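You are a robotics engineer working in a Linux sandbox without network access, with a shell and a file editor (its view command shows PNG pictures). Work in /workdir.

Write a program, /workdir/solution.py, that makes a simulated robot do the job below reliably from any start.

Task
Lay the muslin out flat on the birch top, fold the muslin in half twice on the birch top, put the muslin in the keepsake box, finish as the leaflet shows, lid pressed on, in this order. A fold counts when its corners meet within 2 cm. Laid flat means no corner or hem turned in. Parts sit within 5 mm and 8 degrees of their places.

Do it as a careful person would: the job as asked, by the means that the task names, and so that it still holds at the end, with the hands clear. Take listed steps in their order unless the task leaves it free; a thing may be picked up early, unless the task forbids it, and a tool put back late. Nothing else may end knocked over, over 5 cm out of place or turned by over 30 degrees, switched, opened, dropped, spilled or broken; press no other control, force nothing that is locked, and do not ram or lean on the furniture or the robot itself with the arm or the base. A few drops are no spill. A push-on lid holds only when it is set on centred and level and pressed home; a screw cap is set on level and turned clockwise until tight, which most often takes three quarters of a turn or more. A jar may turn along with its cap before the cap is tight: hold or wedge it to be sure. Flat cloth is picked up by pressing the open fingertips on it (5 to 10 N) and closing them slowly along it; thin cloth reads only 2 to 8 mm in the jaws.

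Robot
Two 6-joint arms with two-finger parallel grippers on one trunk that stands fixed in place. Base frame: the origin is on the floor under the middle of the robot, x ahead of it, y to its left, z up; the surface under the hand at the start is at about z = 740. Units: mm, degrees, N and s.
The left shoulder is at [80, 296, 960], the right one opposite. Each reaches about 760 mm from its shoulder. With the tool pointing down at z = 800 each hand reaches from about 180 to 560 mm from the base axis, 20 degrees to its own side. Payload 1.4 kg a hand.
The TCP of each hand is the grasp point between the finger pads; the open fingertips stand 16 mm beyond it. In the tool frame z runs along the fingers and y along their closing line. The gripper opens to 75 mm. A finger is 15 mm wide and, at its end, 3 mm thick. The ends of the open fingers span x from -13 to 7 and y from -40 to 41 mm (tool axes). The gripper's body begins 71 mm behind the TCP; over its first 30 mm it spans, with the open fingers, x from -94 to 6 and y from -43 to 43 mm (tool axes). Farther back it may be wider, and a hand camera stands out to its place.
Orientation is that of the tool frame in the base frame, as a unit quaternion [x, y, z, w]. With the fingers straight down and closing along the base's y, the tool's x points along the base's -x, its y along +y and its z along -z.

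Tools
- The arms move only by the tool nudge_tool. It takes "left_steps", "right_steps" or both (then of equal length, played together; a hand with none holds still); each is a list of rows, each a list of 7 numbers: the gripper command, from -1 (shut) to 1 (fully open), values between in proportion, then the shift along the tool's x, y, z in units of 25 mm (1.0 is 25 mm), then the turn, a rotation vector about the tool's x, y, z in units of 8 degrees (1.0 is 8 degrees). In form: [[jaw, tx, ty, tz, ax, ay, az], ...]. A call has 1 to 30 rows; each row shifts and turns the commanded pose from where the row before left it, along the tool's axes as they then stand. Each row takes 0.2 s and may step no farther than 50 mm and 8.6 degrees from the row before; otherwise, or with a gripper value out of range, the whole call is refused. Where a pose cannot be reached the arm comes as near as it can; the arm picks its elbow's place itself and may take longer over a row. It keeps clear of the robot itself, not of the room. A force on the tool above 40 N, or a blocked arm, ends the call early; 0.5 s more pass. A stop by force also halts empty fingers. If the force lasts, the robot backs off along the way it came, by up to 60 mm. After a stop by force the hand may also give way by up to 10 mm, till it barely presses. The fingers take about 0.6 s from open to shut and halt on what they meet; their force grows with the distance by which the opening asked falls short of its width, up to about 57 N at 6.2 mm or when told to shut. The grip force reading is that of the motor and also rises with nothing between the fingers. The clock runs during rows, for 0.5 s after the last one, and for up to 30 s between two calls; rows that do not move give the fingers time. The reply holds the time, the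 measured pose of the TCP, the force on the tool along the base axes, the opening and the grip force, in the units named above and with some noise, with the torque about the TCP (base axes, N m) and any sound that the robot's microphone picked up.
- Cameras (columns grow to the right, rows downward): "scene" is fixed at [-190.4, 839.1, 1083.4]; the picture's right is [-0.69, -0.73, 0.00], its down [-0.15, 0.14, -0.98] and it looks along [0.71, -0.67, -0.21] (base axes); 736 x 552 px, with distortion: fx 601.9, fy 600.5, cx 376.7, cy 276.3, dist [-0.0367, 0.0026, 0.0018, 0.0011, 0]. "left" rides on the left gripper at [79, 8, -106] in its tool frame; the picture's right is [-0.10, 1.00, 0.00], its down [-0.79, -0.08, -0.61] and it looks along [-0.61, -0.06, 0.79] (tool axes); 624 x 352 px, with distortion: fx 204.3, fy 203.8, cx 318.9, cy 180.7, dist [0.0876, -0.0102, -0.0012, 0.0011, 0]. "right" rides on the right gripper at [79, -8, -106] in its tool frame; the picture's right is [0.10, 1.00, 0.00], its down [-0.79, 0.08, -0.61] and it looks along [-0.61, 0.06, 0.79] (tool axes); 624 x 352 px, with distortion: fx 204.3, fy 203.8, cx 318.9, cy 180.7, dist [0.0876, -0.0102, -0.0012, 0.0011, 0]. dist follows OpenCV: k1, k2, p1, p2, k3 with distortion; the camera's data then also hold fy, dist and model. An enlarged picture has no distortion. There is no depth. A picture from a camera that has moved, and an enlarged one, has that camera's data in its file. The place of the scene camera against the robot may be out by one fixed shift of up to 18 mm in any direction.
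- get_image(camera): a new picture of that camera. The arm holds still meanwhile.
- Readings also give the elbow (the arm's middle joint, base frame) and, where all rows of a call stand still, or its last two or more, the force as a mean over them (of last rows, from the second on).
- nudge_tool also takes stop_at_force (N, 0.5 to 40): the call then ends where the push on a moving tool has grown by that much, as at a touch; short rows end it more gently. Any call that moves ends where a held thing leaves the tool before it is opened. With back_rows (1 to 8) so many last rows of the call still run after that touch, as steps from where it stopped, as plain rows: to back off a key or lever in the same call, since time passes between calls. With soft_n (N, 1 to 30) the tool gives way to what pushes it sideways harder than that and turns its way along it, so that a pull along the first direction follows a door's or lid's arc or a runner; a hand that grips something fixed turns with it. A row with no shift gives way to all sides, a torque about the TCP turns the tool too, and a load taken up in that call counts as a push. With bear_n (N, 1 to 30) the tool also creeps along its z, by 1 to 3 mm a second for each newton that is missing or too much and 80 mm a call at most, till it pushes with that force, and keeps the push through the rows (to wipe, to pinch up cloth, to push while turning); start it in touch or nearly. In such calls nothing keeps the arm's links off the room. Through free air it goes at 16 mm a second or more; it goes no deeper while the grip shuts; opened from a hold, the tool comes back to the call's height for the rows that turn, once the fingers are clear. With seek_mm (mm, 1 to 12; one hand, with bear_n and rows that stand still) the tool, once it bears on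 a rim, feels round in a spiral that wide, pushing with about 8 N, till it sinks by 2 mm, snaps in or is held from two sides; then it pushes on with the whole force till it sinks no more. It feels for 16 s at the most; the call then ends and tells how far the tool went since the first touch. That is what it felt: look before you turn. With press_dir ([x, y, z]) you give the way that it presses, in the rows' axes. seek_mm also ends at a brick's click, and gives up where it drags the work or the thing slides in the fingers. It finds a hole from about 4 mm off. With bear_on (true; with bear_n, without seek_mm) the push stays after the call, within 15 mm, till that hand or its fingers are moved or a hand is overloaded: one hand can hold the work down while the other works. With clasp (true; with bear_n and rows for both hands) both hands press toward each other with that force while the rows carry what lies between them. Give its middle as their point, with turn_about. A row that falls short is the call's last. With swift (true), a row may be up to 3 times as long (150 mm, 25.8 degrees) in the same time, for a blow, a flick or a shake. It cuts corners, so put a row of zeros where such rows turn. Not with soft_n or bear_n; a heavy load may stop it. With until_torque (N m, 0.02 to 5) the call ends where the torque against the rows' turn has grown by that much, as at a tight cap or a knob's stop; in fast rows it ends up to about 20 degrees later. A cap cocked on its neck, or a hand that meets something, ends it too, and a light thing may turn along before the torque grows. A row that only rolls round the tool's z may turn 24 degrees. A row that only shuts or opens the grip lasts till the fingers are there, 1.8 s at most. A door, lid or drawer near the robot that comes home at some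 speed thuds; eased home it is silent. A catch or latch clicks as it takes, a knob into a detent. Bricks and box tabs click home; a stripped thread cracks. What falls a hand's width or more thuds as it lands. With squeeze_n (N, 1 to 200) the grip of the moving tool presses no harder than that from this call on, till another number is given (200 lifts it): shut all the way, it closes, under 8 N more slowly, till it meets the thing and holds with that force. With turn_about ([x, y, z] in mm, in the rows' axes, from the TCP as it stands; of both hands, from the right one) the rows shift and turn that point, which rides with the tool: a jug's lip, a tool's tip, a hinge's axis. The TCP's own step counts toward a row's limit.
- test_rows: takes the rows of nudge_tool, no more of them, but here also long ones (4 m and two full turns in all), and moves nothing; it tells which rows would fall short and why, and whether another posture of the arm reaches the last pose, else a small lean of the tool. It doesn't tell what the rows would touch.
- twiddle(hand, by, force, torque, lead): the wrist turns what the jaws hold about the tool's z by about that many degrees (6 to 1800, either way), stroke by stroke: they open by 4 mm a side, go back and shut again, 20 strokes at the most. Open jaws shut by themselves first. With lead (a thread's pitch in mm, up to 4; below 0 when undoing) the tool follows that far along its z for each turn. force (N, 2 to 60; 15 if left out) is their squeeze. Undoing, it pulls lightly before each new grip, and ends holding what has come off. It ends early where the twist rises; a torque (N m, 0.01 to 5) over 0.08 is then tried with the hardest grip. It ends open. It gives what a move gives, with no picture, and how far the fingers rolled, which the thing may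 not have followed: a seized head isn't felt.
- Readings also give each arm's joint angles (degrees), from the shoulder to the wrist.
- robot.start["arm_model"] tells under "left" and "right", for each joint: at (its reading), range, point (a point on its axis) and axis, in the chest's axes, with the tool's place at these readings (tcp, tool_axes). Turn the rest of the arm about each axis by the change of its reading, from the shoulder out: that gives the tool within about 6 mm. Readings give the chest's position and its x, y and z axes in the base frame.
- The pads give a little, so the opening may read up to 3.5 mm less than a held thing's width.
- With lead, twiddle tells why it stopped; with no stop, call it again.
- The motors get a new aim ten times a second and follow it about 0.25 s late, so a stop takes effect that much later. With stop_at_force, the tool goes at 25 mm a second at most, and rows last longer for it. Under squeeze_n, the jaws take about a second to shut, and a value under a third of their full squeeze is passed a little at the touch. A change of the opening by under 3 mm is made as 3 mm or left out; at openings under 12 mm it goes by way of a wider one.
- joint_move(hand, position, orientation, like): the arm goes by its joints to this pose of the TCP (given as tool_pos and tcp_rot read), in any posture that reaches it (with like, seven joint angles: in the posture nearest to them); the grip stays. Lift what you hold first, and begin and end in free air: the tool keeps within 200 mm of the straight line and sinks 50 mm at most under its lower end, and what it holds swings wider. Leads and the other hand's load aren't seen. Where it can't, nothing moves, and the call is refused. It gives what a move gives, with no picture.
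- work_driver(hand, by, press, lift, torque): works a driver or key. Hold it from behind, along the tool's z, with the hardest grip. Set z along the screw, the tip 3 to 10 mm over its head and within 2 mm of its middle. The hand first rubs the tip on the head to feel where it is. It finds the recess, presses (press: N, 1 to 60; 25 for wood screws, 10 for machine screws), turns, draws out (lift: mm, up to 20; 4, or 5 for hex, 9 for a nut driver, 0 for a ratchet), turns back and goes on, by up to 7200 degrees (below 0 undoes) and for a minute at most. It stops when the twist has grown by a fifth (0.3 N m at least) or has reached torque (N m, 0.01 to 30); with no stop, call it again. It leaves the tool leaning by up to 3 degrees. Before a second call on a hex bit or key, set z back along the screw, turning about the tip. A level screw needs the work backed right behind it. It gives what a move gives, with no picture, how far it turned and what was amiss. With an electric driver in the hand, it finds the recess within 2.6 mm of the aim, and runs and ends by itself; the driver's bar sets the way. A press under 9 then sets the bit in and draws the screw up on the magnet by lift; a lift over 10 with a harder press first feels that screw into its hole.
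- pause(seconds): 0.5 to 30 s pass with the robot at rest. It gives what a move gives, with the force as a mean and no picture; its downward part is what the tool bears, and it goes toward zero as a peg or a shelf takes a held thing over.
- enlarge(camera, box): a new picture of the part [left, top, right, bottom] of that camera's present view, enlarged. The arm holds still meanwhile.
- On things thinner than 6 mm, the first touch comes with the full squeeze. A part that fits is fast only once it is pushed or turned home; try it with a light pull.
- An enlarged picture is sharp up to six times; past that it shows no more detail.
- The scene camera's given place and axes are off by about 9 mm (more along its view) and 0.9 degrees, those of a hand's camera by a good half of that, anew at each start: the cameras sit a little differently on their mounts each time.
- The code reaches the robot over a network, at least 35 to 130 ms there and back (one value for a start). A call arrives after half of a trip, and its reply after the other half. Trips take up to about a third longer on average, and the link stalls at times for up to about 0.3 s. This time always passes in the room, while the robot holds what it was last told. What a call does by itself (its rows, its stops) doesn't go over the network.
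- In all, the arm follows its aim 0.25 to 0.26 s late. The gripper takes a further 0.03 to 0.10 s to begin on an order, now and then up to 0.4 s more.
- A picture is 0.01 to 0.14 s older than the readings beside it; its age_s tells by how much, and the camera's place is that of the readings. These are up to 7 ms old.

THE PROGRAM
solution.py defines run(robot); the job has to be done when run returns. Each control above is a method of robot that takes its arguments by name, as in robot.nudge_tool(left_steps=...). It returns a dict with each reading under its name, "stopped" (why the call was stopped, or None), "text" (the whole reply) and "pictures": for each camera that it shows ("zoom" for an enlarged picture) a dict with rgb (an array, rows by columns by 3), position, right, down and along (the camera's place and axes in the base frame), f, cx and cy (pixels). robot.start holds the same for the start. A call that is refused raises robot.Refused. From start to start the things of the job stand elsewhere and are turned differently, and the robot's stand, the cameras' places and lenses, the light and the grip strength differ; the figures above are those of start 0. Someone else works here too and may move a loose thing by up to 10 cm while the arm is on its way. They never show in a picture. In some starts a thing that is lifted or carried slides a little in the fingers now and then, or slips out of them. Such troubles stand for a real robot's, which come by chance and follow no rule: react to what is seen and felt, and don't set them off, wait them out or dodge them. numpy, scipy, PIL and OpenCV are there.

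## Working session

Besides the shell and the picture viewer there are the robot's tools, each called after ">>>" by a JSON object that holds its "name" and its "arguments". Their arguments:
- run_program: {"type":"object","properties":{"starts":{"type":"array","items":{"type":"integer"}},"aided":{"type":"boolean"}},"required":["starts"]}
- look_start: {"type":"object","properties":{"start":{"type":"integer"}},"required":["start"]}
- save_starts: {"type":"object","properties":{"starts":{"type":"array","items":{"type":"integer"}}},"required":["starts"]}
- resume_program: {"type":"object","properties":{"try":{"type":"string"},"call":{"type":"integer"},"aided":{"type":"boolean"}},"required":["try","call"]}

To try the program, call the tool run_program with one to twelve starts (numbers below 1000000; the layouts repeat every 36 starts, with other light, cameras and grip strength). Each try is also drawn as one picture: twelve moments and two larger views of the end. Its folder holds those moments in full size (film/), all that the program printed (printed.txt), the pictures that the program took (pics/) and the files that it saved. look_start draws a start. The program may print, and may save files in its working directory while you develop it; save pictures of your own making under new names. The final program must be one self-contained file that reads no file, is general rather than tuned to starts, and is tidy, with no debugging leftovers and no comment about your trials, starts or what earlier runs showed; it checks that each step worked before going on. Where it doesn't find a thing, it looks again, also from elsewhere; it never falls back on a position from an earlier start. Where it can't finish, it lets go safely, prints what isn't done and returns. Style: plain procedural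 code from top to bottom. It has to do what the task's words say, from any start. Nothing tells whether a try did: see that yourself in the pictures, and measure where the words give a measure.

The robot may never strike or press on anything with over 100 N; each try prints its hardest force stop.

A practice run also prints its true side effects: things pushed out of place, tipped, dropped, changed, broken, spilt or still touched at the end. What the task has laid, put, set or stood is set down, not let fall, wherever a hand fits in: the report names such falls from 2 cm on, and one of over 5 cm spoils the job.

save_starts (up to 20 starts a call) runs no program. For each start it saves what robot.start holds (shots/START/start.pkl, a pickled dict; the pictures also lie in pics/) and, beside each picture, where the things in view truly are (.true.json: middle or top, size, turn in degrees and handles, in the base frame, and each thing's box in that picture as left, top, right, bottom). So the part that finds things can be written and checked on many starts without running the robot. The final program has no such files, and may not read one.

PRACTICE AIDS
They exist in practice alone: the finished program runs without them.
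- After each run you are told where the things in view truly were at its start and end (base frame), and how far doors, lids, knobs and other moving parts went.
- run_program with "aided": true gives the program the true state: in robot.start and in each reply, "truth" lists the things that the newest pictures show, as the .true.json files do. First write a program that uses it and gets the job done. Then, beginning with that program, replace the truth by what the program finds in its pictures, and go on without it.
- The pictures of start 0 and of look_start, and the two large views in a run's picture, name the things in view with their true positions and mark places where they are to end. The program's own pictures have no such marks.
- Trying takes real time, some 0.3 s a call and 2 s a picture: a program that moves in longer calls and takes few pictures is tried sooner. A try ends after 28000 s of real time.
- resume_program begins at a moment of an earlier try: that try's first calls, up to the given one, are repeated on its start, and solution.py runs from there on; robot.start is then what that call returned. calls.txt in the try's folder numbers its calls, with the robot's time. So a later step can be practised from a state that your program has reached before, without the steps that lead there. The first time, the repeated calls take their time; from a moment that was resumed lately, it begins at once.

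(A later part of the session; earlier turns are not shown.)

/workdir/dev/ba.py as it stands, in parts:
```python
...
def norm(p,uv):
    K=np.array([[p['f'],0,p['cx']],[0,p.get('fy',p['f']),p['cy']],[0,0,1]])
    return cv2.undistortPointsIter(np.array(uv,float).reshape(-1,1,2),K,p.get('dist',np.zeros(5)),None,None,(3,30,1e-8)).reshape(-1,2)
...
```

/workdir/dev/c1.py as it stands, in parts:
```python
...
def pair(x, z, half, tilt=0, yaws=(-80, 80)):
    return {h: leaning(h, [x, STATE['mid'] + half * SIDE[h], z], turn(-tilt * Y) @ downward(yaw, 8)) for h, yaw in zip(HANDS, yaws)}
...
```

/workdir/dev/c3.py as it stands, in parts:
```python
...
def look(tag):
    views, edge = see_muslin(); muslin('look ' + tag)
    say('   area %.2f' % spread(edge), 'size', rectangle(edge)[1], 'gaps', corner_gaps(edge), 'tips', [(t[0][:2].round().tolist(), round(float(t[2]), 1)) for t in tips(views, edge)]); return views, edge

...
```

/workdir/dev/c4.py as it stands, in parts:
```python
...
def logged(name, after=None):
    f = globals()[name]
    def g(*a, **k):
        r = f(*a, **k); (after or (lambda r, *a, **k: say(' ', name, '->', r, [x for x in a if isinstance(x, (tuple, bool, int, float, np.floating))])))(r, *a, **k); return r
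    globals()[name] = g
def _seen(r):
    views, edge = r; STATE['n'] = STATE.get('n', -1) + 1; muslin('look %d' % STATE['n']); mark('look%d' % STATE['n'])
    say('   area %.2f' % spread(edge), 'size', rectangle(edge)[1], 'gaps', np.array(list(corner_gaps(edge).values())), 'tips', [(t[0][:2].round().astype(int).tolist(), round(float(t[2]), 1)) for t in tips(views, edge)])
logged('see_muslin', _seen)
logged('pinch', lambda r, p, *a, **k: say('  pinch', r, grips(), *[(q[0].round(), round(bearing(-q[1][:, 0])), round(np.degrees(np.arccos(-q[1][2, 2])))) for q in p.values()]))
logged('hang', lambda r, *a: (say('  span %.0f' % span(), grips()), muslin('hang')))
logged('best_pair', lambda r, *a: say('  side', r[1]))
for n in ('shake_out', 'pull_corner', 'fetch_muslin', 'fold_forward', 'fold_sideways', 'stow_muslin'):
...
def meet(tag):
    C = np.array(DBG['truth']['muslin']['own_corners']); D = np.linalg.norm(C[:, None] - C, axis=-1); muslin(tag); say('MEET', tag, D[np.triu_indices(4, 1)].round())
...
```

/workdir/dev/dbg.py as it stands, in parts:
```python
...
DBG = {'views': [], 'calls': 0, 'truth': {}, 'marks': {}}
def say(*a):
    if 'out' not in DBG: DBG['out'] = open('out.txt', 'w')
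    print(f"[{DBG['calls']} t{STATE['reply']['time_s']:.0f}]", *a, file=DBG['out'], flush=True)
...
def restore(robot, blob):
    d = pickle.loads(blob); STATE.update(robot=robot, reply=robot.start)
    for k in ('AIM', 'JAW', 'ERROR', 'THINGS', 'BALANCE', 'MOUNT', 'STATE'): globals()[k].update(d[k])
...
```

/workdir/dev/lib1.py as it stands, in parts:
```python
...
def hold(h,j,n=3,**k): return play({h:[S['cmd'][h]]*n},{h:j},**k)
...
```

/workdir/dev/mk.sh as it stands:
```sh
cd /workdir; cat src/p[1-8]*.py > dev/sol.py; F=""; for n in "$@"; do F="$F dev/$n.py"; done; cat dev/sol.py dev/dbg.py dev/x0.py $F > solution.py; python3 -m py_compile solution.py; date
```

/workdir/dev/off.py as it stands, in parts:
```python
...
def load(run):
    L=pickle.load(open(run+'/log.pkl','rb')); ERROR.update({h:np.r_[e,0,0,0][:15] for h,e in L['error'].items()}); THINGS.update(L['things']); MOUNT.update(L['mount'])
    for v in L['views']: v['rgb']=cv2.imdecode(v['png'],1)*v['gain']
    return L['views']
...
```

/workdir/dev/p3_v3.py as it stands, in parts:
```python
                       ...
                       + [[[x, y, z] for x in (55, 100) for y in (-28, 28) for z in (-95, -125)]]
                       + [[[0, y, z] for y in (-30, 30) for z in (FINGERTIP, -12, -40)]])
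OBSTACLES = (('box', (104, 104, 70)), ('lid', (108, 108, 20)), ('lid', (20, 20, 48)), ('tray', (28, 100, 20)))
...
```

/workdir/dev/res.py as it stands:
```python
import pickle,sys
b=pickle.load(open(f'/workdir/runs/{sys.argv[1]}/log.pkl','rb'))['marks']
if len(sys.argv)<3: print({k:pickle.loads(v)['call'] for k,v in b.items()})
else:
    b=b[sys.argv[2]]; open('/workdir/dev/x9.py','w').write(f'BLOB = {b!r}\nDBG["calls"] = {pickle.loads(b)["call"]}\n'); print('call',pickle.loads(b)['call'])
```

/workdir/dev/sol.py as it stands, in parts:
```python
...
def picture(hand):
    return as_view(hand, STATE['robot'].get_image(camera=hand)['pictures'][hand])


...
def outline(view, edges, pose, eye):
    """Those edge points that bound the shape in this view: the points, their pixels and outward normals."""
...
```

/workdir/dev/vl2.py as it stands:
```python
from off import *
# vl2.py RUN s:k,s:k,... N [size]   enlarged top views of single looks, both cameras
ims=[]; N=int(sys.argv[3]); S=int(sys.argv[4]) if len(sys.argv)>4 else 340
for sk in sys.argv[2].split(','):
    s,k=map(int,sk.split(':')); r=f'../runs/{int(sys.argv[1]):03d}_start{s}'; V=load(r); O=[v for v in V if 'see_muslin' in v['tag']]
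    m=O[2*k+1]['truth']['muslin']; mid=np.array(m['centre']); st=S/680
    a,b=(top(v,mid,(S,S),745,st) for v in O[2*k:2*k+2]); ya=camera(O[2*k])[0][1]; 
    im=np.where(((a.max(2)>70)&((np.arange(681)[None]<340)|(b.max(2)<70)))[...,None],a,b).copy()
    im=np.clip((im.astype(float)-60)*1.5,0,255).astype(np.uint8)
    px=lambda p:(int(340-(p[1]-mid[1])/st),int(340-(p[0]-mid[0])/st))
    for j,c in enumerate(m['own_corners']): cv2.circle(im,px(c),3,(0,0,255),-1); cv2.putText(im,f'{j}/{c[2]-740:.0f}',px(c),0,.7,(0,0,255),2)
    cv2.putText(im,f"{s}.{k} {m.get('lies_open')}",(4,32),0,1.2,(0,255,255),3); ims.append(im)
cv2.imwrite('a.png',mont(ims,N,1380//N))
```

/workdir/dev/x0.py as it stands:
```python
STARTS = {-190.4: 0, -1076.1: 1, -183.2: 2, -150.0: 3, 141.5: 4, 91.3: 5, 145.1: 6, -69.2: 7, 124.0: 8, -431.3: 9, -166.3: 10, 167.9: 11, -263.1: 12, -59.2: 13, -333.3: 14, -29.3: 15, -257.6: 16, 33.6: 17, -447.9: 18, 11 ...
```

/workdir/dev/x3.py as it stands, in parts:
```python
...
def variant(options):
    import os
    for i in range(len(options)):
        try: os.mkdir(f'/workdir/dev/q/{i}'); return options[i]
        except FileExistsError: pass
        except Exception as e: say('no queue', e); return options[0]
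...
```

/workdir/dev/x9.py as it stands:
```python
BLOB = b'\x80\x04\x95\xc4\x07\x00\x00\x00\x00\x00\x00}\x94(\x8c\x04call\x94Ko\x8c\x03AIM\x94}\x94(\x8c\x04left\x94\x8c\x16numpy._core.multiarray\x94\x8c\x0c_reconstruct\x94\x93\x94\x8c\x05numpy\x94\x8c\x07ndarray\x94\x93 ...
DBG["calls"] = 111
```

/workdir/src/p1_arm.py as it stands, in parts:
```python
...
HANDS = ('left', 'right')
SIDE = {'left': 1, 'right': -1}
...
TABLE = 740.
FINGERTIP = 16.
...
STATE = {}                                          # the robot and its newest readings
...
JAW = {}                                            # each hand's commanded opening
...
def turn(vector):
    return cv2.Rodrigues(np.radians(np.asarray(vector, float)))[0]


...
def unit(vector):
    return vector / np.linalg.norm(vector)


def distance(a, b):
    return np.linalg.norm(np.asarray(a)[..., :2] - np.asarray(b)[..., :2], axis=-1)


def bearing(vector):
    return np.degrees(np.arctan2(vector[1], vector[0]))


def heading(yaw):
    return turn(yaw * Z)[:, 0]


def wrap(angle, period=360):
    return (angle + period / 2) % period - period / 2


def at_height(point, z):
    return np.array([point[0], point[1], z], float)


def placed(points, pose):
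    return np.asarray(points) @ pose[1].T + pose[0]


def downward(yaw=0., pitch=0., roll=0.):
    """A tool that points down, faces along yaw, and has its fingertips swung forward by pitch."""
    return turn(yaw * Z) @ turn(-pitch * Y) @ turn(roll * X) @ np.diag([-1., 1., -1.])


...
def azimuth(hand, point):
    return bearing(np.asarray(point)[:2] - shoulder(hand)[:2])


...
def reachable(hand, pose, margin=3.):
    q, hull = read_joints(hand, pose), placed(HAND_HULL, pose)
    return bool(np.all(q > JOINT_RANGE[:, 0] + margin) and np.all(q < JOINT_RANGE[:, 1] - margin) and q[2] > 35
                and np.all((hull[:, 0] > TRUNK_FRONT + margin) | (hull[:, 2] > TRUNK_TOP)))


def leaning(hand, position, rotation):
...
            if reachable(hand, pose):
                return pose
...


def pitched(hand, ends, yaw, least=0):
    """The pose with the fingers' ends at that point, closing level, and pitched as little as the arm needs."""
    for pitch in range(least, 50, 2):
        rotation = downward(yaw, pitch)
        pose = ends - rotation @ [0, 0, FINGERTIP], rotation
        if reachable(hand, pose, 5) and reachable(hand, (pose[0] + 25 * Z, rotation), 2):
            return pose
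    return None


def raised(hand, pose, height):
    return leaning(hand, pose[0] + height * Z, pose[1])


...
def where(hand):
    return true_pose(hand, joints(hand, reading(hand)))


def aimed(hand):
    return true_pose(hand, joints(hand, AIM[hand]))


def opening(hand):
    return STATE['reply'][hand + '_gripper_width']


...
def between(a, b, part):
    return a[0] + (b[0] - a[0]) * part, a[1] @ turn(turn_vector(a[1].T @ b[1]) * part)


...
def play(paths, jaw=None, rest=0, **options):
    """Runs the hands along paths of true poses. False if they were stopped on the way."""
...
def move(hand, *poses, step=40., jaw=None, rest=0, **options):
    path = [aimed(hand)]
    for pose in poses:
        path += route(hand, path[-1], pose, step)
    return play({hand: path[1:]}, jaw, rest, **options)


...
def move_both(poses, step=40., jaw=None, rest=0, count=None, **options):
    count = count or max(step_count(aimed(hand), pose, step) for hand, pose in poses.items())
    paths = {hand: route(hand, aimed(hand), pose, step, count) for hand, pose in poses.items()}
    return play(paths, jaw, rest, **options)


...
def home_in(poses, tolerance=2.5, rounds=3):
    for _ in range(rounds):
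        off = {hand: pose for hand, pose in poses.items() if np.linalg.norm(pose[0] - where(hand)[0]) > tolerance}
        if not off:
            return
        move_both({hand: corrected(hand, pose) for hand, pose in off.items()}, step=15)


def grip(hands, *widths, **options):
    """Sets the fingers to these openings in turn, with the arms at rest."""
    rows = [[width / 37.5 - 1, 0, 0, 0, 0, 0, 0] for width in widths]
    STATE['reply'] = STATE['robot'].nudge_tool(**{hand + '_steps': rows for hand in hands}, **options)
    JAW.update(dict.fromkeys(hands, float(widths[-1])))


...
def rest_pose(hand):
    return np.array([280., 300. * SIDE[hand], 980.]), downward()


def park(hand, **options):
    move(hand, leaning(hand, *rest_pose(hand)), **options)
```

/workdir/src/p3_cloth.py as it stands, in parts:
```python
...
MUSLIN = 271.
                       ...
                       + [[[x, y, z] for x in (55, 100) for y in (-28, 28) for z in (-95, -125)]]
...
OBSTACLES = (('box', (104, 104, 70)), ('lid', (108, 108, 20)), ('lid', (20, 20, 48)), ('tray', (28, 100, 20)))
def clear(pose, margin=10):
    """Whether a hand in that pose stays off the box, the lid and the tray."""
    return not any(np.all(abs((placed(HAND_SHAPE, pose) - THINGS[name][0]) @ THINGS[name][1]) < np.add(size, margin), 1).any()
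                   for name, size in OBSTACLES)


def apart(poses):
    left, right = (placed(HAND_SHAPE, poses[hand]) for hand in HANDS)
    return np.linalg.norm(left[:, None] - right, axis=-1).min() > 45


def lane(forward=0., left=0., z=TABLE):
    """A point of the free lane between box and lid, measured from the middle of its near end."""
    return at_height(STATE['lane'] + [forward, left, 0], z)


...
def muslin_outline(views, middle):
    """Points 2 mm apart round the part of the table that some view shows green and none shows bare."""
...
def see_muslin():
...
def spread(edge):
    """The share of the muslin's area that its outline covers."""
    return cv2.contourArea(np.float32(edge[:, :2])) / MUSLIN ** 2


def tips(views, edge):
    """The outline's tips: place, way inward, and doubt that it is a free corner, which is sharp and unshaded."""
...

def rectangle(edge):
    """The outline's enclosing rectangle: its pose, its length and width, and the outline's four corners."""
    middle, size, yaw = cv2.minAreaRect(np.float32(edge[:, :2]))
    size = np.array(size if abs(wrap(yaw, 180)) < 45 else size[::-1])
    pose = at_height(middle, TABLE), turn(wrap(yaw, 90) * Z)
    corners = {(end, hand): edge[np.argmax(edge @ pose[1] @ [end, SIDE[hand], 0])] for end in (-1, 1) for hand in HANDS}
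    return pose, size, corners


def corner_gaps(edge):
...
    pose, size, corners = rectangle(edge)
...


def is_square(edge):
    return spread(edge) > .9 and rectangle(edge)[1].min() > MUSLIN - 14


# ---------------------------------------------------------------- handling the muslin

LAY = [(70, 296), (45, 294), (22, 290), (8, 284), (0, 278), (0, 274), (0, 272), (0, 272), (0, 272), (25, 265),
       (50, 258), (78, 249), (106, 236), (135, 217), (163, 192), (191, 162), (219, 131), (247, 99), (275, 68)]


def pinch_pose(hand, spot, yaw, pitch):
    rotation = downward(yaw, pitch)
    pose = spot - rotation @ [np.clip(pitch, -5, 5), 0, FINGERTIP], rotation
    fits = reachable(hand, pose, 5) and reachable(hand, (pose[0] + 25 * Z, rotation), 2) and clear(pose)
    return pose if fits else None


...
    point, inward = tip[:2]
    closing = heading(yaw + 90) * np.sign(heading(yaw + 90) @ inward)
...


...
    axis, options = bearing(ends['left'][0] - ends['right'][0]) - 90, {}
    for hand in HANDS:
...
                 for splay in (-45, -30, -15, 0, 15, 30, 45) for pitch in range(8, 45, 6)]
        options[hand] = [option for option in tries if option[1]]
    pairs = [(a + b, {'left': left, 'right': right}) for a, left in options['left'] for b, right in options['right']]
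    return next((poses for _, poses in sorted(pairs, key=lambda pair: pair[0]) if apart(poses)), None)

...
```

View /workdir/dev/a.png

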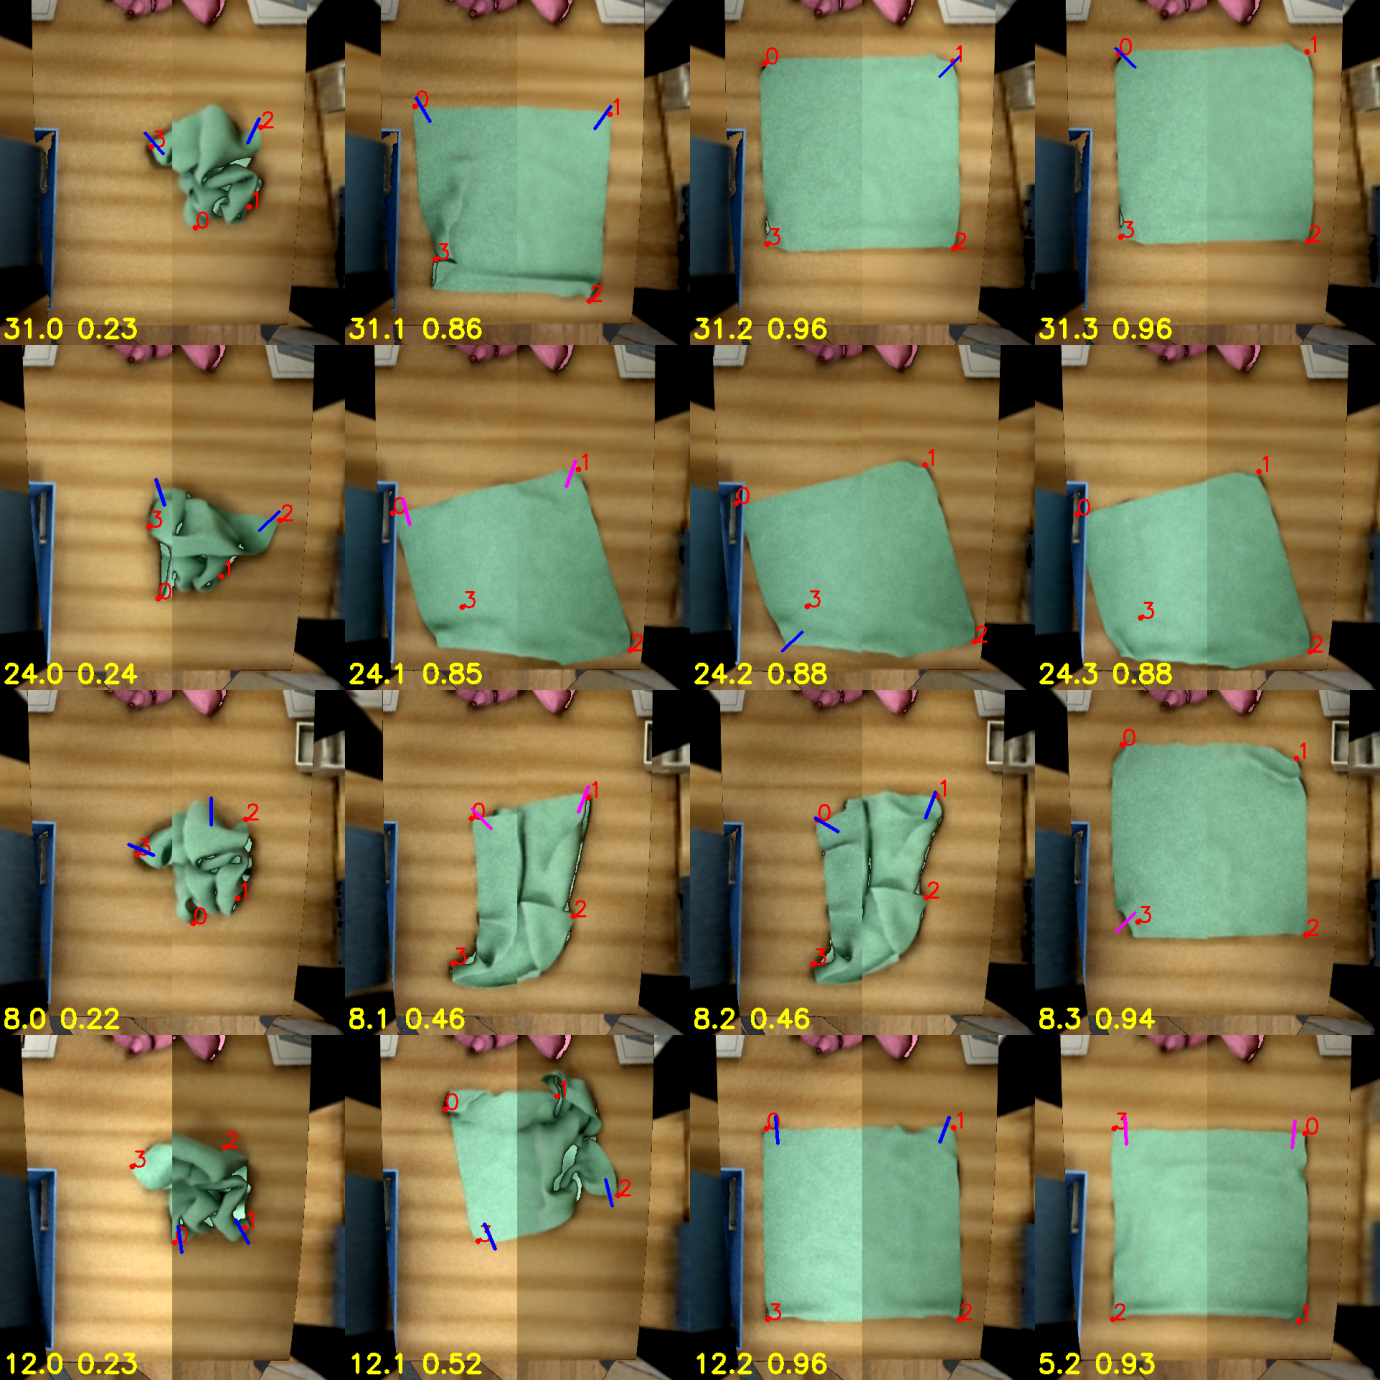

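```bash
cd /workdir && python3 - <<'E'
import re
p='src/p1_arm.py'; s=open(p).read()
a=s.index('def leaning('); b=s.index('def pitched(')
s=s[:a]+'''def leaning(hand, position, rotation):
    """That pose, leant as little as the arm needs to reach it, and drawn toward its resting pose if that is not enough."""
    for part in np.arange(0, 1, .05):
        point, axes = between((np.asarray(position, float), rotation), rest_pose(hand), part)
        for lean in sorted(range(-24, 70, 2), key=abs):
            pose = point, turn(lean * heading(azimuth(hand, point) - 90)) @ axes
            if reachable(hand, pose):
                return pose
    return rest_pose(hand)


'''+s[b:]
open(p,'w').write(s)
p='src/p3_cloth.py'; s=open(p).read()
s=s.replace('''                       + [[[0, y, z] for y in (-30, 30) for z in (FINGERTIP, -12, -40)]])''','''                       + [[[x, y, z] for x, z in ((0, FINGERTIP), (0, -12), (0, -40), (-35, -25), (-65, -50)) for y in (-30, 30)]])''')
s=s[:s.index('def corner_gaps(')]+'''def corner_gaps(edge):
    """How far the outline stays inside each corner of its rectangle."""
    pose, size, corners = rectangle(edge)
    return {(end, hand): (size.sum() / 2 - (point - pose[0]) @ pose[1] @ [end, SIDE[hand], 0]) / np.sqrt(2)
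            for (end, hand), point in corners.items()}


def is_square(edge):
    return spread(edge) > .9 and rectangle(edge)[1].min() > MUSLIN - 14


# ---------------------------------------------------------------- handling the muslin

LAY = [(70, 296), (45, 294), (22, 290), (8, 284), (0, 278), (0, 274), (0, 272), (0, 272), (0, 272), (25, 265),
       (50, 258), (78, 249), (106, 236), (135, 217), (163, 192), (191, 162), (219, 131), (247, 99), (275, 68)]


def pinch_pose(hand, spot, yaw, pitch):
    rotation = downward(yaw, pitch)
    pose = spot - rotation @ [np.clip(pitch, -5, 5), 0, FINGERTIP], rotation
    fits = reachable(hand, pose, 5) and reachable(hand, (pose[0] + 25 * Z, rotation), 2) and clear(pose)
    return pose if fits else None


def corner_pinch(hand, tip, yaw, pitch, depth):
    """The pose in which one finger lands inside that tip and the other at its edge, so that the edge rides up."""
    point, inward = tip[:2]
    closing = heading(yaw + 90) * np.sign(heading(yaw + 90) @ inward)
    return pinch_pose(hand, point + 20 * inward + (depth - 14) * closing, yaw, pitch)


def pair_poses(ends, depth):
    """Poses in which the hands face each other and pinch two tips."""
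    axis, options = bearing(ends['left'][0] - ends['right'][0]) - 90, {}
    for hand in HANDS:
        tries = [(splay ** 2 + pitch ** 2, corner_pinch(hand, ends[hand], axis - 85 * SIDE[hand] + splay, pitch, depth))
                 for splay in (-45, -30, -15, 0, 15, 30, 45) for pitch in range(8, 45, 6)]
        options[hand] = [option for option in tries if option[1]]
    pairs = [(a + b, {'left': left, 'right': right}) for a, left in options['left'] for b, right in options['right']]
    return next((poses for _, poses in sorted(pairs, key=lambda pair: pair[0]) if apart(poses)), None)


def single_pose(hand, spot, closing, splays=(0, -15, 15, -30, 30)):
    """The most upright pose with the fingers' ends at that spot, closing about along that way."""
    tries = [(splay, pitch, flip) for splay in splays for pitch in range(-16, 41, 8) for flip in (-90, 90)]
    for splay, pitch, flip in sorted(tries, key=lambda option: 2 * option[0] ** 2 + option[1] ** 2):
        yaw = bearing(closing) + flip + splay
        pose = abs(wrap(yaw - azimuth(hand, spot))) < 100 and pinch_pose(hand, spot, yaw, pitch)
        if pose:
            return pose
    return None


def holding(hand):
    return JAW[hand] == 0 and opening(hand) > .5


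def lift(hands, height, **options):
    return move_both({hand: raised(hand, aimed(hand), height) for hand in hands}, **options)


def pinch(poses, width=38., press=12., middle=None):
    """Presses the open fingertips on the cloth and closes them along it. True if every hand holds some.

    A hand that comes up empty tries once more, and nearer to middle if that is given.
    """
    move_both({hand: raised(hand, pose, 100) for hand, pose in poses.items()}, jaw=width)
    for deeper in (0, 9):
        near = {}
        for hand, (position, rotation) in poses.items():
            inward = 0 if middle is None else rotation[:, 1] * np.sign((middle - position) @ rotation[:, 1])
            if not holding(hand):
                near[hand] = position + deeper * inward + 14 * Z, rotation
        if deeper:
            grip(near, width)
        if not move_both(near, step=25):
            break
        home_in(near, 2, 3)
        lift(near, -14 - press, step=6)
        grip(near, 0)
        lift(near, 14 + press, step=12)
        if all(map(holding, poses)):
            return True
    grip(poses, 60)
    lift(poses, 110, step=30)
    return False


def let_go(hands, away):
    """Opens the fingers a little and draws them off the cloth that way and up."""
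    grip(hands, 30)
    paths = {}
    for hand in hands:
        position, rotation = aimed(hand)
        paths[hand] = [leaning(hand, position + run * away + rise * Z, rotation)
                       for run, rise in ((8, 6), (16, 14), (22, 26), (25, 45), (25, 75), (25, 110))]
    play(paths)


def abreast(middle, half, lean=0., axis=90.):
    """Poses of the hands facing each other across middle, with the fingers leant forward as far as they can be."""
    poses, least = {}, int(np.clip((120 - half) * .55, 8, 42))
    for hand in HANDS:
        point, yaw = middle + SIDE[hand] * half * heading(axis), axis - 90 - 85 * SIDE[hand]
        tries = ((point, turn(-angle * heading(axis)) @ downward(yaw, pitch)) for angle in np.arange(lean, -1, -3)
                 for pitch in range(least, least + (23 if point[2] < 800 and not lean else 1), 2))
        poses[hand] = (next((pose for pose in tries if reachable(hand, pose, 5)), None)
                       or leaning(hand, point, downward(yaw, least)))
    return poses


def glide(poses, **options):
    return play({hand: [pair[hand] for pair in poses] for hand in HANDS}, **options)


def span():
    return distance(where('left')[0], where('right')[0])


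def runway(trail, run, height):
    return lane(170 + trail * (165 - run), 0, TABLE + height)


def hang(trail, tension):
    """Lifts the muslin and draws the hands apart until it is taut between them. Gives half of their distance."""
    lift(HANDS, 45)
    first = {hand: aimed(hand) for hand in HANDS}
    start, axis = (first['left'][0] + first['right'][0]) / 2, bearing(first['left'][0] - first['right'][0])
    half, end, poses = min(span() / 2, 120), runway(trail, 120, 292), []
    last = abreast(end, half)
    for part in np.linspace(0, 1, 11)[1:]:
        middle = at_height(start + part * (end - start), start[2] + part ** .6 * (end[2] - start[2]))
        poses.append({hand: leaning(hand, middle + SIDE[hand] * half * heading(axis + part * (90 - axis)),
                                    between(first[hand], last[hand], part)[1]) for hand in HANDS})
    glide(poses, rest=1)
    lag = min(2 * half - span(), 0)
    while half < 136 and 2 * half - span() < tension + lag and all(map(holding, HANDS)):
        half += 5
        move_both(abreast(end, half))
    return span() / 2


def lay(half, trail):
    """Lets the hanging muslin down while the hands draw it along the lane, so that its lower hem trails."""
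    height, lean = STATE['height'], STATE['lean'] * (trail > 0)
    glide([abreast(runway(trail, run, z), half, lean * np.clip((run - 100) / 120, 0, 1)) for run, z in LAY])
    poses = abreast(runway(trail, 310 - height / 2, FINGERTIP + height), half - 5, lean)
    move_both(poses, step=15)
    home_in(poses, 4, 1)
    let_go(HANDS, -trail * X * STATE['away'])


def best_pair(views, edge, dice, avoid, depth):
    """Pinch poses on the two tips that most likely are neighbouring corners, and the side where the cloth lies."""
    found, options = tips(views, edge), []
    for left in found:
        for right in found:
            gap = left[0] - right[0]
            length = np.linalg.norm(gap)
            if not 70 < length < 300 or abs(bearing(gap) - 90) > 85:
                continue
            across = np.cross(edge - left[0], gap)[:, 2] / length
            trail = np.sign(across.mean())
            cost = (left[2] + right[2] + min(across.max(), -across.min()) / 30 + abs(bearing(gap) - 90) / 90
                    + min(abs(length - 262) / 35, 2.5) + dice() + avoid.get(trail, 0))
            options.append((cost, {'left': left, 'right': right}, trail))
    for _, ends, trail in sorted(options, key=lambda option: option[0]):
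        poses = pair_poses(ends, depth)
        if poses:
            return poses, trail
    return None, 0


def drop_in_lane(hand):
    """Carries what one hand holds of the muslin over the lane and lets it down there."""
    rotation = downward(-40 * SIDE[hand])
    lift([hand], 150)
    move(hand, *(leaning(hand, lane(x, y * SIDE[hand], z), rotation)
                 for x, y, z in ((200, 0, 1080), (220, -30, 1020), (160, 20, 900), (60, 70, 790))), step=30)
    let_go([hand], 0 * X)


def nearer_hand(point):
    """The hand on that point's side of the lane; the other one is moved out of its way."""
    hand = HANDS[int(point[1] < lane()[1])]
    park(HANDS[hand == 'left'])
    return hand


def fetch_muslin(views, edge, dice, depth):
    """Takes the muslin by one tip and brings it into the lane."""
    for point, inward, _ in sorted(tips(views, edge), key=lambda tip: tip[2] + distance(tip[0], lane(130)) / 100 + dice()):
        hand = nearer_hand(point)
        pose = single_pose(hand, point + (12 + depth) * inward, inward)
        if pose:
            return pinch({hand: pose}, middle=edge.mean(0)) and drop_in_lane(hand)
    raise RuntimeError('the muslin lies out of reach')


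def shake_out(edge, poses, trail):
    """Hangs the muslin between the hands and lays it down again. True if both hands kept their hold."""
    if not pinch(poses, middle=edge.mean(0)):
        return False
    half = hang(trail, 5 if is_square(edge) else 12)
    held = [hand for hand in HANDS if holding(hand)]
    if len(held) == 2:
        lay(half, trail)
    elif held:
        park(HANDS[held[0] == 'left'], jaw=75)
        drop_in_lane(held[0])
    return len(held) == 2
'''
open(p,'w').write(s)
s=open('dev/c4.py').read()
s=s.replace("'gaps', corner_gaps(edge), 'tips'","'gaps', np.array(list(corner_gaps(edge).values())), 'tips'")
s=s.replace("lambda r, p, *a: say('  pinch'","lambda r, p, *a, **k: say('  pinch'")
s=s.replace("for n in ('shake_out', 'pull_corner', 'fetch_muslin', 'fold_forward', 'fold_sideways', 'stow_muslin'): logged(n)","for n in ('shake_out', 'pull_corner', 'fetch_muslin', 'fold_forward', 'fold_sideways', 'stow_muslin'):\n    if n in globals(): logged(n)\n_grip = grip\ndef grip(hands, *w, **k):\n    _grip(hands, *w, **k)\n    if w[-1] == 0: say('   shut', [opening(h) for h in hands])")
s+='''def off_square(edge):
    pose, size, _ = rectangle(edge); C = np.array(DBG['truth']['muslin']['own_corners'])
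    return np.array([np.linalg.norm(C - placed([e * size[0] / 2, SIDE[h] * size[1] / 2, 1], pose), axis=1).min() for e in (-1, 1) for h in HANDS]).round()
'''
open('dev/c4.py','w').write(s)
E
cat > dev/e23.py <<'E'
def main(robot):
    restore(robot, BLOB); lean, height, away, depth = variant([(35, 25, 1, 4), (35, 45, 1, 4), (0, 45, 1, 4), (0, 25, 0, 4)]); STATE.update(lean=lean, height=height, away=away)
    picture('left'); views, edge = see_muslin()
    for end in (-1, 1, 1, 1):
        pose, size, corners = rectangle(edge)
        poses = pair_poses({h: (corners[end, h], -unit(pose[1] @ [end, SIDE[h], 0])) for h in HANDS}, depth)
        ok = poses and shake_out(edge, poses, 1); views, edge = see_muslin()
        say('RES', lean, height, away, depth, 'end', end, ok, DBG['truth']['muslin']['lies_open'], '%.2f' % spread(edge), off_square(edge), np.array(list(corner_gaps(edge).values())).round(), corners_z())
def corners_z(): return (np.array(DBG['truth']['muslin']['own_corners'])[:, 2] - 740).round()
E
python3 dev/res.py 027_start12 flat; rm -rf dev/q; mkdir dev/q; chmod 777 dev/q; bash dev/mk.sh x1 c4 x2 x3 x9 e23
```

```text
call 111
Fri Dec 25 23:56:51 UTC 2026
```

>>> {"name": "resume_program", "arguments": {"try": "027_start12", "call": 111, "aided": true}}

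```text
start 12: the program ran to its end; ended at 237 s after 77 calls; force stops 0; side effects: none; picture: runs/038_start12/film.png
truly, at the start (base frame, mm): muslin middle [470.0, 42.0, 763.0], its own corners [[390.0, 89.0, 741.0], [411.0, -9.0, 740.0], [523.0, 19.0, 741.0], [496.0, 148.0, 741.0]], 23% lying open; birch top top [536.0, -5.0, 740.0], turned -90.0 degrees; keepsake box inside top [375.0, 315.0, 744.0], turned -90.0 degrees; little tray middle [580.0, -253.0, 756.0], turned -91.0 degrees; tooth tin middle [574.0, -395.0, 758.0], turned -91.0 degrees; toy brick middle [472.0, -402.0, 758.0], turned -91.0 degrees; keepsake lid middle [403.0, -177.0, 769.0], turned -72.0 degrees; room light switch middle [300.0, -483.0, 1150.0], slid to -0.0 (shut 0.0, open 4.0); keepsake box middle [375.0, 315.0, 775.0], turned -90.0 degrees; lid board middle [454.0, -283.0, 743.0], turned -91.0 degrees
truly, at the end (base frame, mm): muslin middle [449.0, 99.0, 742.0], its own corners [[575.0, 234.0, 750.0], [581.0, -29.0, 747.0], [308.0, -36.0, 741.0], [319.0, 240.0, 741.0]], 97% lying open; birch top top [536.0, -5.0, 740.0], turned -90.0 degrees; keepsake box inside top [373.0, 376.0, 744.0], turned -91.0 degrees; little tray middle [580.0, -253.0, 756.0], turned -91.0 degrees; tooth tin middle [574.0, -395.0, 758.0], turned -91.0 degrees; toy brick middle [472.0, -402.0, 758.0], turned -91.0 degrees; keepsake lid middle [312.0, -240.0, 768.0], turned -89.0 degrees; keepsake box middle [373.0, 376.0, 775.0], turned -91.0 degrees; lid board middle [454.0, -283.0, 743.0], turned -91.0 degrees; leaflet middle [740.0, -262.0, 873.0], turned -89.0 degrees
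truly, parts that move: room light switch slides from 0 (shut) to 4 (open) mm: -0 at the start, -0 to -0 on the way, -0 at the end
```

```bash
cd /workdir; ls runs | tail -2; grep -h -E 'RES|!!|shut|Error|REFUS' runs/038*/out.txt | cut -c1-260
```

```text
037_start12
038_start12
[120 t148]    shut [1.8, 1.8]
[131 t164] RES 35 25 1 4 end -1 True 0.93 0.95 [ 6.  2. 10. 12.] [ 5.  3.  6. 12.] [10.  5.  2.  3.]
[137 t172]    shut [1.8, 1.6]
[149 t189] RES 35 25 1 4 end 1 True 0.95 0.99 [ 4. 14. 15. 10.] [ 4. 16.  8.  5.] [ 1.  2. 11. 14.]
[156 t198]    shut [1.6, 1.4]
[167 t214] RES 35 25 1 4 end 1 True 1.0 1.00 [ 3.  2. 11. 13.] [ 4.  3.  5. 12.] [11.  7.  2.  1.]
[174 t223]    shut [1.4, 0.0]
[182 t231]    shut [0.0]
[188 t237] RES 35 25 1 4 end 1 False 0.97 0.98 [ 7.  1. 13. 12.] [ 6.  3. 11. 12.] [10.  7.  1.  1.]
```

```bash
cd /workdir/dev; grep -h -E 'look|pinch|span' ../runs/038*/out.txt | grep -v MARK| cut -c1-230; python3 vl2.py 38 12:1,12:2,12:3,12:4 2 380
```

```text
[115 t141] look 3 muslin (549,226,10) (550,-35,5) (283,-43,5) (283,224,3) 0.96 751.0 {}
[121 t149]   pinch True [(1.8, 58.1), (1.8, 57.9)] (array([291., 206., 757.]), -86, 8) (array([289., -22., 757.]), 84, 8)
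[124 t154]   span 240 [(1.8, 58.0), (1.8, 57.7)]
[131 t164] look 4 muslin (556,231,10) (559,-30,5) (296,-44,2) (290,227,3) 0.93 754.0 {}
[138 t173]   pinch True [(1.8, 58.2), (1.6, 57.6)] (array([551., 214., 757.]), -84, 8) (array([554., -16., 757.]), 86, 26)
[141 t178]   span 236 [(1.4, 57.7), (1.6, 58.0)]
[149 t189] look 5 muslin (303,226,1) (273,-34,2) (536,-80,11) (568,191,14) 0.95 755.0 {}
[157 t199]   pinch True [(1.6, 57.3), (1.4, 57.6)] (array([562., 174., 757.]), -92, 8) (array([533., -63., 757.]), 78, 14)
[160 t204]   span 243 [(1.6, 57.6), (1.4, 58.0)]
[167 t214] look 6 muslin (573,229,11) (574,-34,7) (302,-47,2) (303,229,1) 1.0 752.0 {}
[185 t235]   pinch False [(60.2, 0.1), (59.8, 0.1)] (array([568., 212., 757.]), -84, 8) (array([570., -21., 757.]), 71, 26)
[188 t237] look 7 muslin (575,234,10) (581,-29,7) (308,-36,1) (319,240,1) 0.97 754.0 {}
```

View /workdir/dev/a.png

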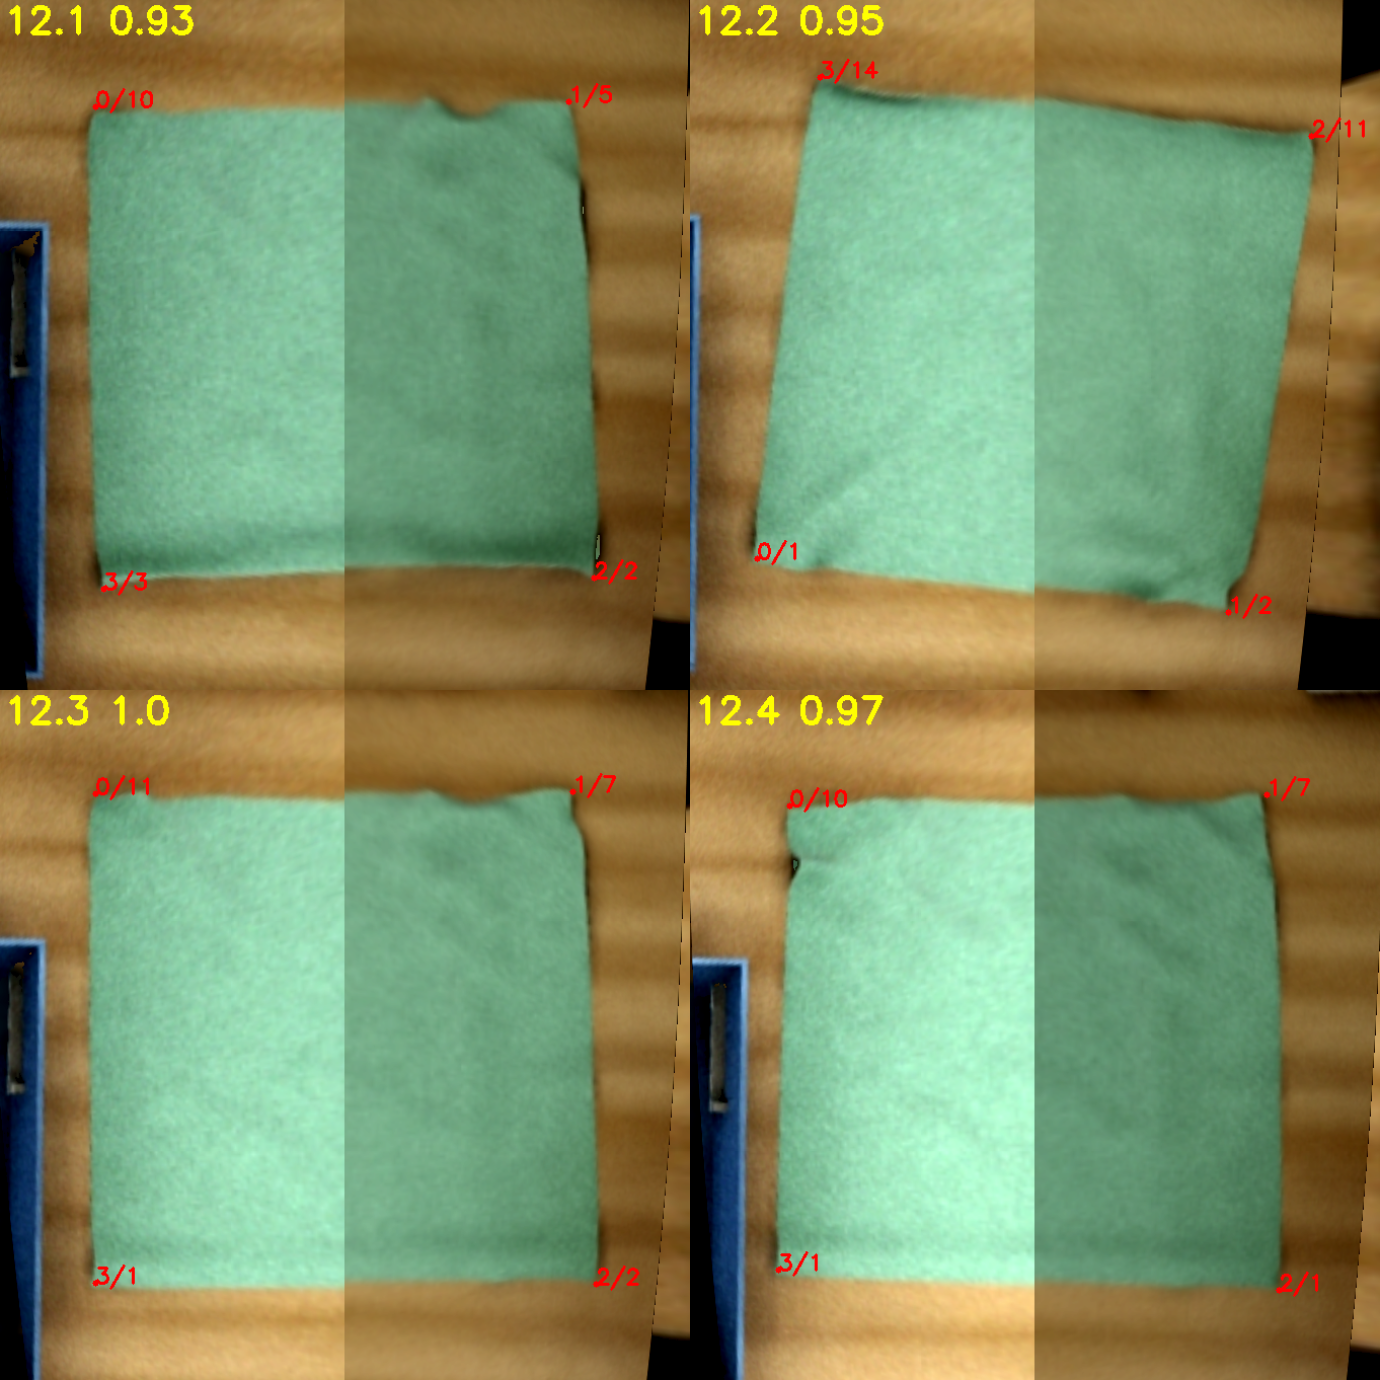

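```bash
cd /workdir
python3 - <<'E'
p='src/p3_cloth.py'; s=open(p).read()
a=s.index('def rectangle('); b=s.index('# ---------------------------------------------------------------- handling the muslin')
s=s[:a]+'''def rectangle(edge):
    """The pose, length and width of the rectangle that encloses the outline."""
    middle, size, yaw = cv2.minAreaRect(np.float32(edge[:, :2]))
    size = np.array(size if abs(wrap(yaw, 180)) < 45 else size[::-1])
    return (at_height(middle, TABLE), turn(wrap(yaw, 90) * Z)), size


def corners(edge):
    """Where the outline's four sides would meet: place, way inward, and how far the outline falls short of it."""
    pose, size = rectangle(edge)
    local, sides, found = ((edge - pose[0]) @ pose[1])[:, :2], {}, {}
    for axis in (0, 1):
        for sign in (-1, 1):
            points = local[(sign * local[:, axis] > size[axis] / 4) & (abs(local[:, 1 - axis]) < size[1 - axis] * .4)]
            line = cv2.fitLine(np.float32(points), cv2.DIST_L1, 0, .01, .01).ravel()
            sides[axis, sign] = np.cross([*line[2:], 1], [*(line[2:] + line[:2]), 1])
    for end in (-1, 1):
        for hand in HANDS:
            meeting = np.cross(sides[0, end], sides[1, SIDE[hand]])
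            point, inward = placed([*meeting[:2] / meeting[2], 0], pose), -unit(pose[1] @ [end, SIDE[hand], 0])
            found[end, hand] = point, inward, np.min((edge - point) @ inward)
    return found


def is_square(edge):
    size = rectangle(edge)[1]
    return spread(edge) > .85 and size.min() > MUSLIN - 20 and size.max() < MUSLIN + 25


'''+s[b:]
open(p,'w').write(s)
E
bash dev/mk.sh x1 >/dev/null; cd dev; cat off.py | head -30; cat > t19.py <<'E'
from off import *
import glob
rows=[]
for r in sys.argv[1].split(','):
  for d in sorted(glob.glob(f'../runs/{int(r):03d}_start*')):
    V=load(d); O=[v for v in V if 'see_muslin' in v['tag']]; STATE.update(pickle.load(open(d+'/log.pkl','rb'))['state'])
    for k in range(len(O)//2):
        m=O[2*k+1]['truth']['muslin']
        if m['lies_open']<.85: continue
        e=muslin_outline(O[2*k:2*k+2],lane(120))
        if not is_square(e): continue
        C=np.array(m['own_corners'])
        for key,(p,i,g) in corners(e).items():
            c=C[np.linalg.norm(C-p,axis=1).argmin()]; rows.append((g,np.linalg.norm(c-p-Z),(c-p)@i,c[2]-740,m['lies_open'],spread(e)))
R=np.array(rows); print(len(R))
for a,b in ((-9,1),(1,3),(3,5),(5,7),(7,9),(9,12),(12,16),(16,99)):
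    k=(R[:,0]>a)&(R[:,0]<=b)
    if k.any(): print(a,b,k.sum(),'d3',np.percentile(R[k,1],[10,50,90,100]).round(),'inward',np.percentile(R[k,2],[10,50,90,100]).round(),'z',np.percentile(R[k,3],[10,50,90]).round())
print(np.percentile(R[:,5]-R[:,4],[5,25,50,75,95]))
E
python3 t19.py 27,38
```

```text
import sys,pickle,json,glob; sys.path.insert(0,'/workdir/dev')
import sol
from sol import *
from mont import mont
np.set_printoptions(precision=1,suppress=True,linewidth=220)
def truth(s):
    T={}
    for c in ['scene','left','right']:
        for t in json.load(open(f'/workdir/shots/{s%36}/pics/000_{c}.true.json'))['things']: T.setdefault(t['name'],t)
    return T
def load(run):
    L=pickle.load(open(run+'/log.pkl','rb')); ERROR.update({h:np.r_[e,0,0,0][:15] for h,e in L['error'].items()}); THINGS.update(L['things']); MOUNT.update(L['mount'])
    for v in L['views']: v['rgb']=cv2.imdecode(v['png'],1)*v['gain']
    return L['views']
def bgr(v): return np.clip(v['rgb'][:,:,::-1]*135,0,255).astype(np.uint8).copy()
def top(v,mid=(440,50),size=(400,400),z=743,step=1):
    u=project(v,ground(mid,size,z,step)).astype(np.float32); return cv2.remap(bgr(v),u[...,0],u[...,1],cv2.INTER_LINEAR)[::-1,::-1].copy()
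def label(im,t): cv2.putText(im,str(t),(4,16),0,.55,(0,255,255),2); return im
def runs(n): return sorted(glob.glob(f'/workdir/runs/{int(n):03d}_start*'),key=lambda r:int(r.split('start')[-1]))
def sno(r): return int(r.split('start')[-1])
def load10(r):
    V=load(r); e,t=pickle.load(open(r+'/cal.pkl','rb')); ERROR.update(e); THINGS.update(t); return V
252
-9 1 10 d3 [ 5.  9. 42. 63.] inward [-7. -3. 27. 63.] z [1. 2. 4.]
1 3 9 d3 [1. 3. 8. 9.] inward [0. 1. 2. 3.] z [1. 1. 7.]
3 5 39 d3 [ 2.  5. 14. 29.] inward [-0.  2.  5. 26.] z [ 1.  3. 13.]
5 7 25 d3 [ 4.  7. 16. 50.] inward [ 2.  4. 10. 48.] z [1. 1. 9.]
7 9 18 d3 [ 7. 11. 20. 24.] inward [ 4.  8. 10. 18.] z [ 1.  8. 18.]
9 12 39 d3 [ 8. 15. 20. 27.] inward [ 5. 10. 16. 19.] z [ 1.  8. 16.]
12 16 56 d3 [ 9. 16. 22. 28.] inward [ 9. 12. 17. 22.] z [ 1.  1. 16.]
16 99 56 d3 [16. 24. 38. 41.] inward [14. 21. 36. 40.] z [ 1.  1. 17.]
[0. 0. 0. 0. 0.]
```

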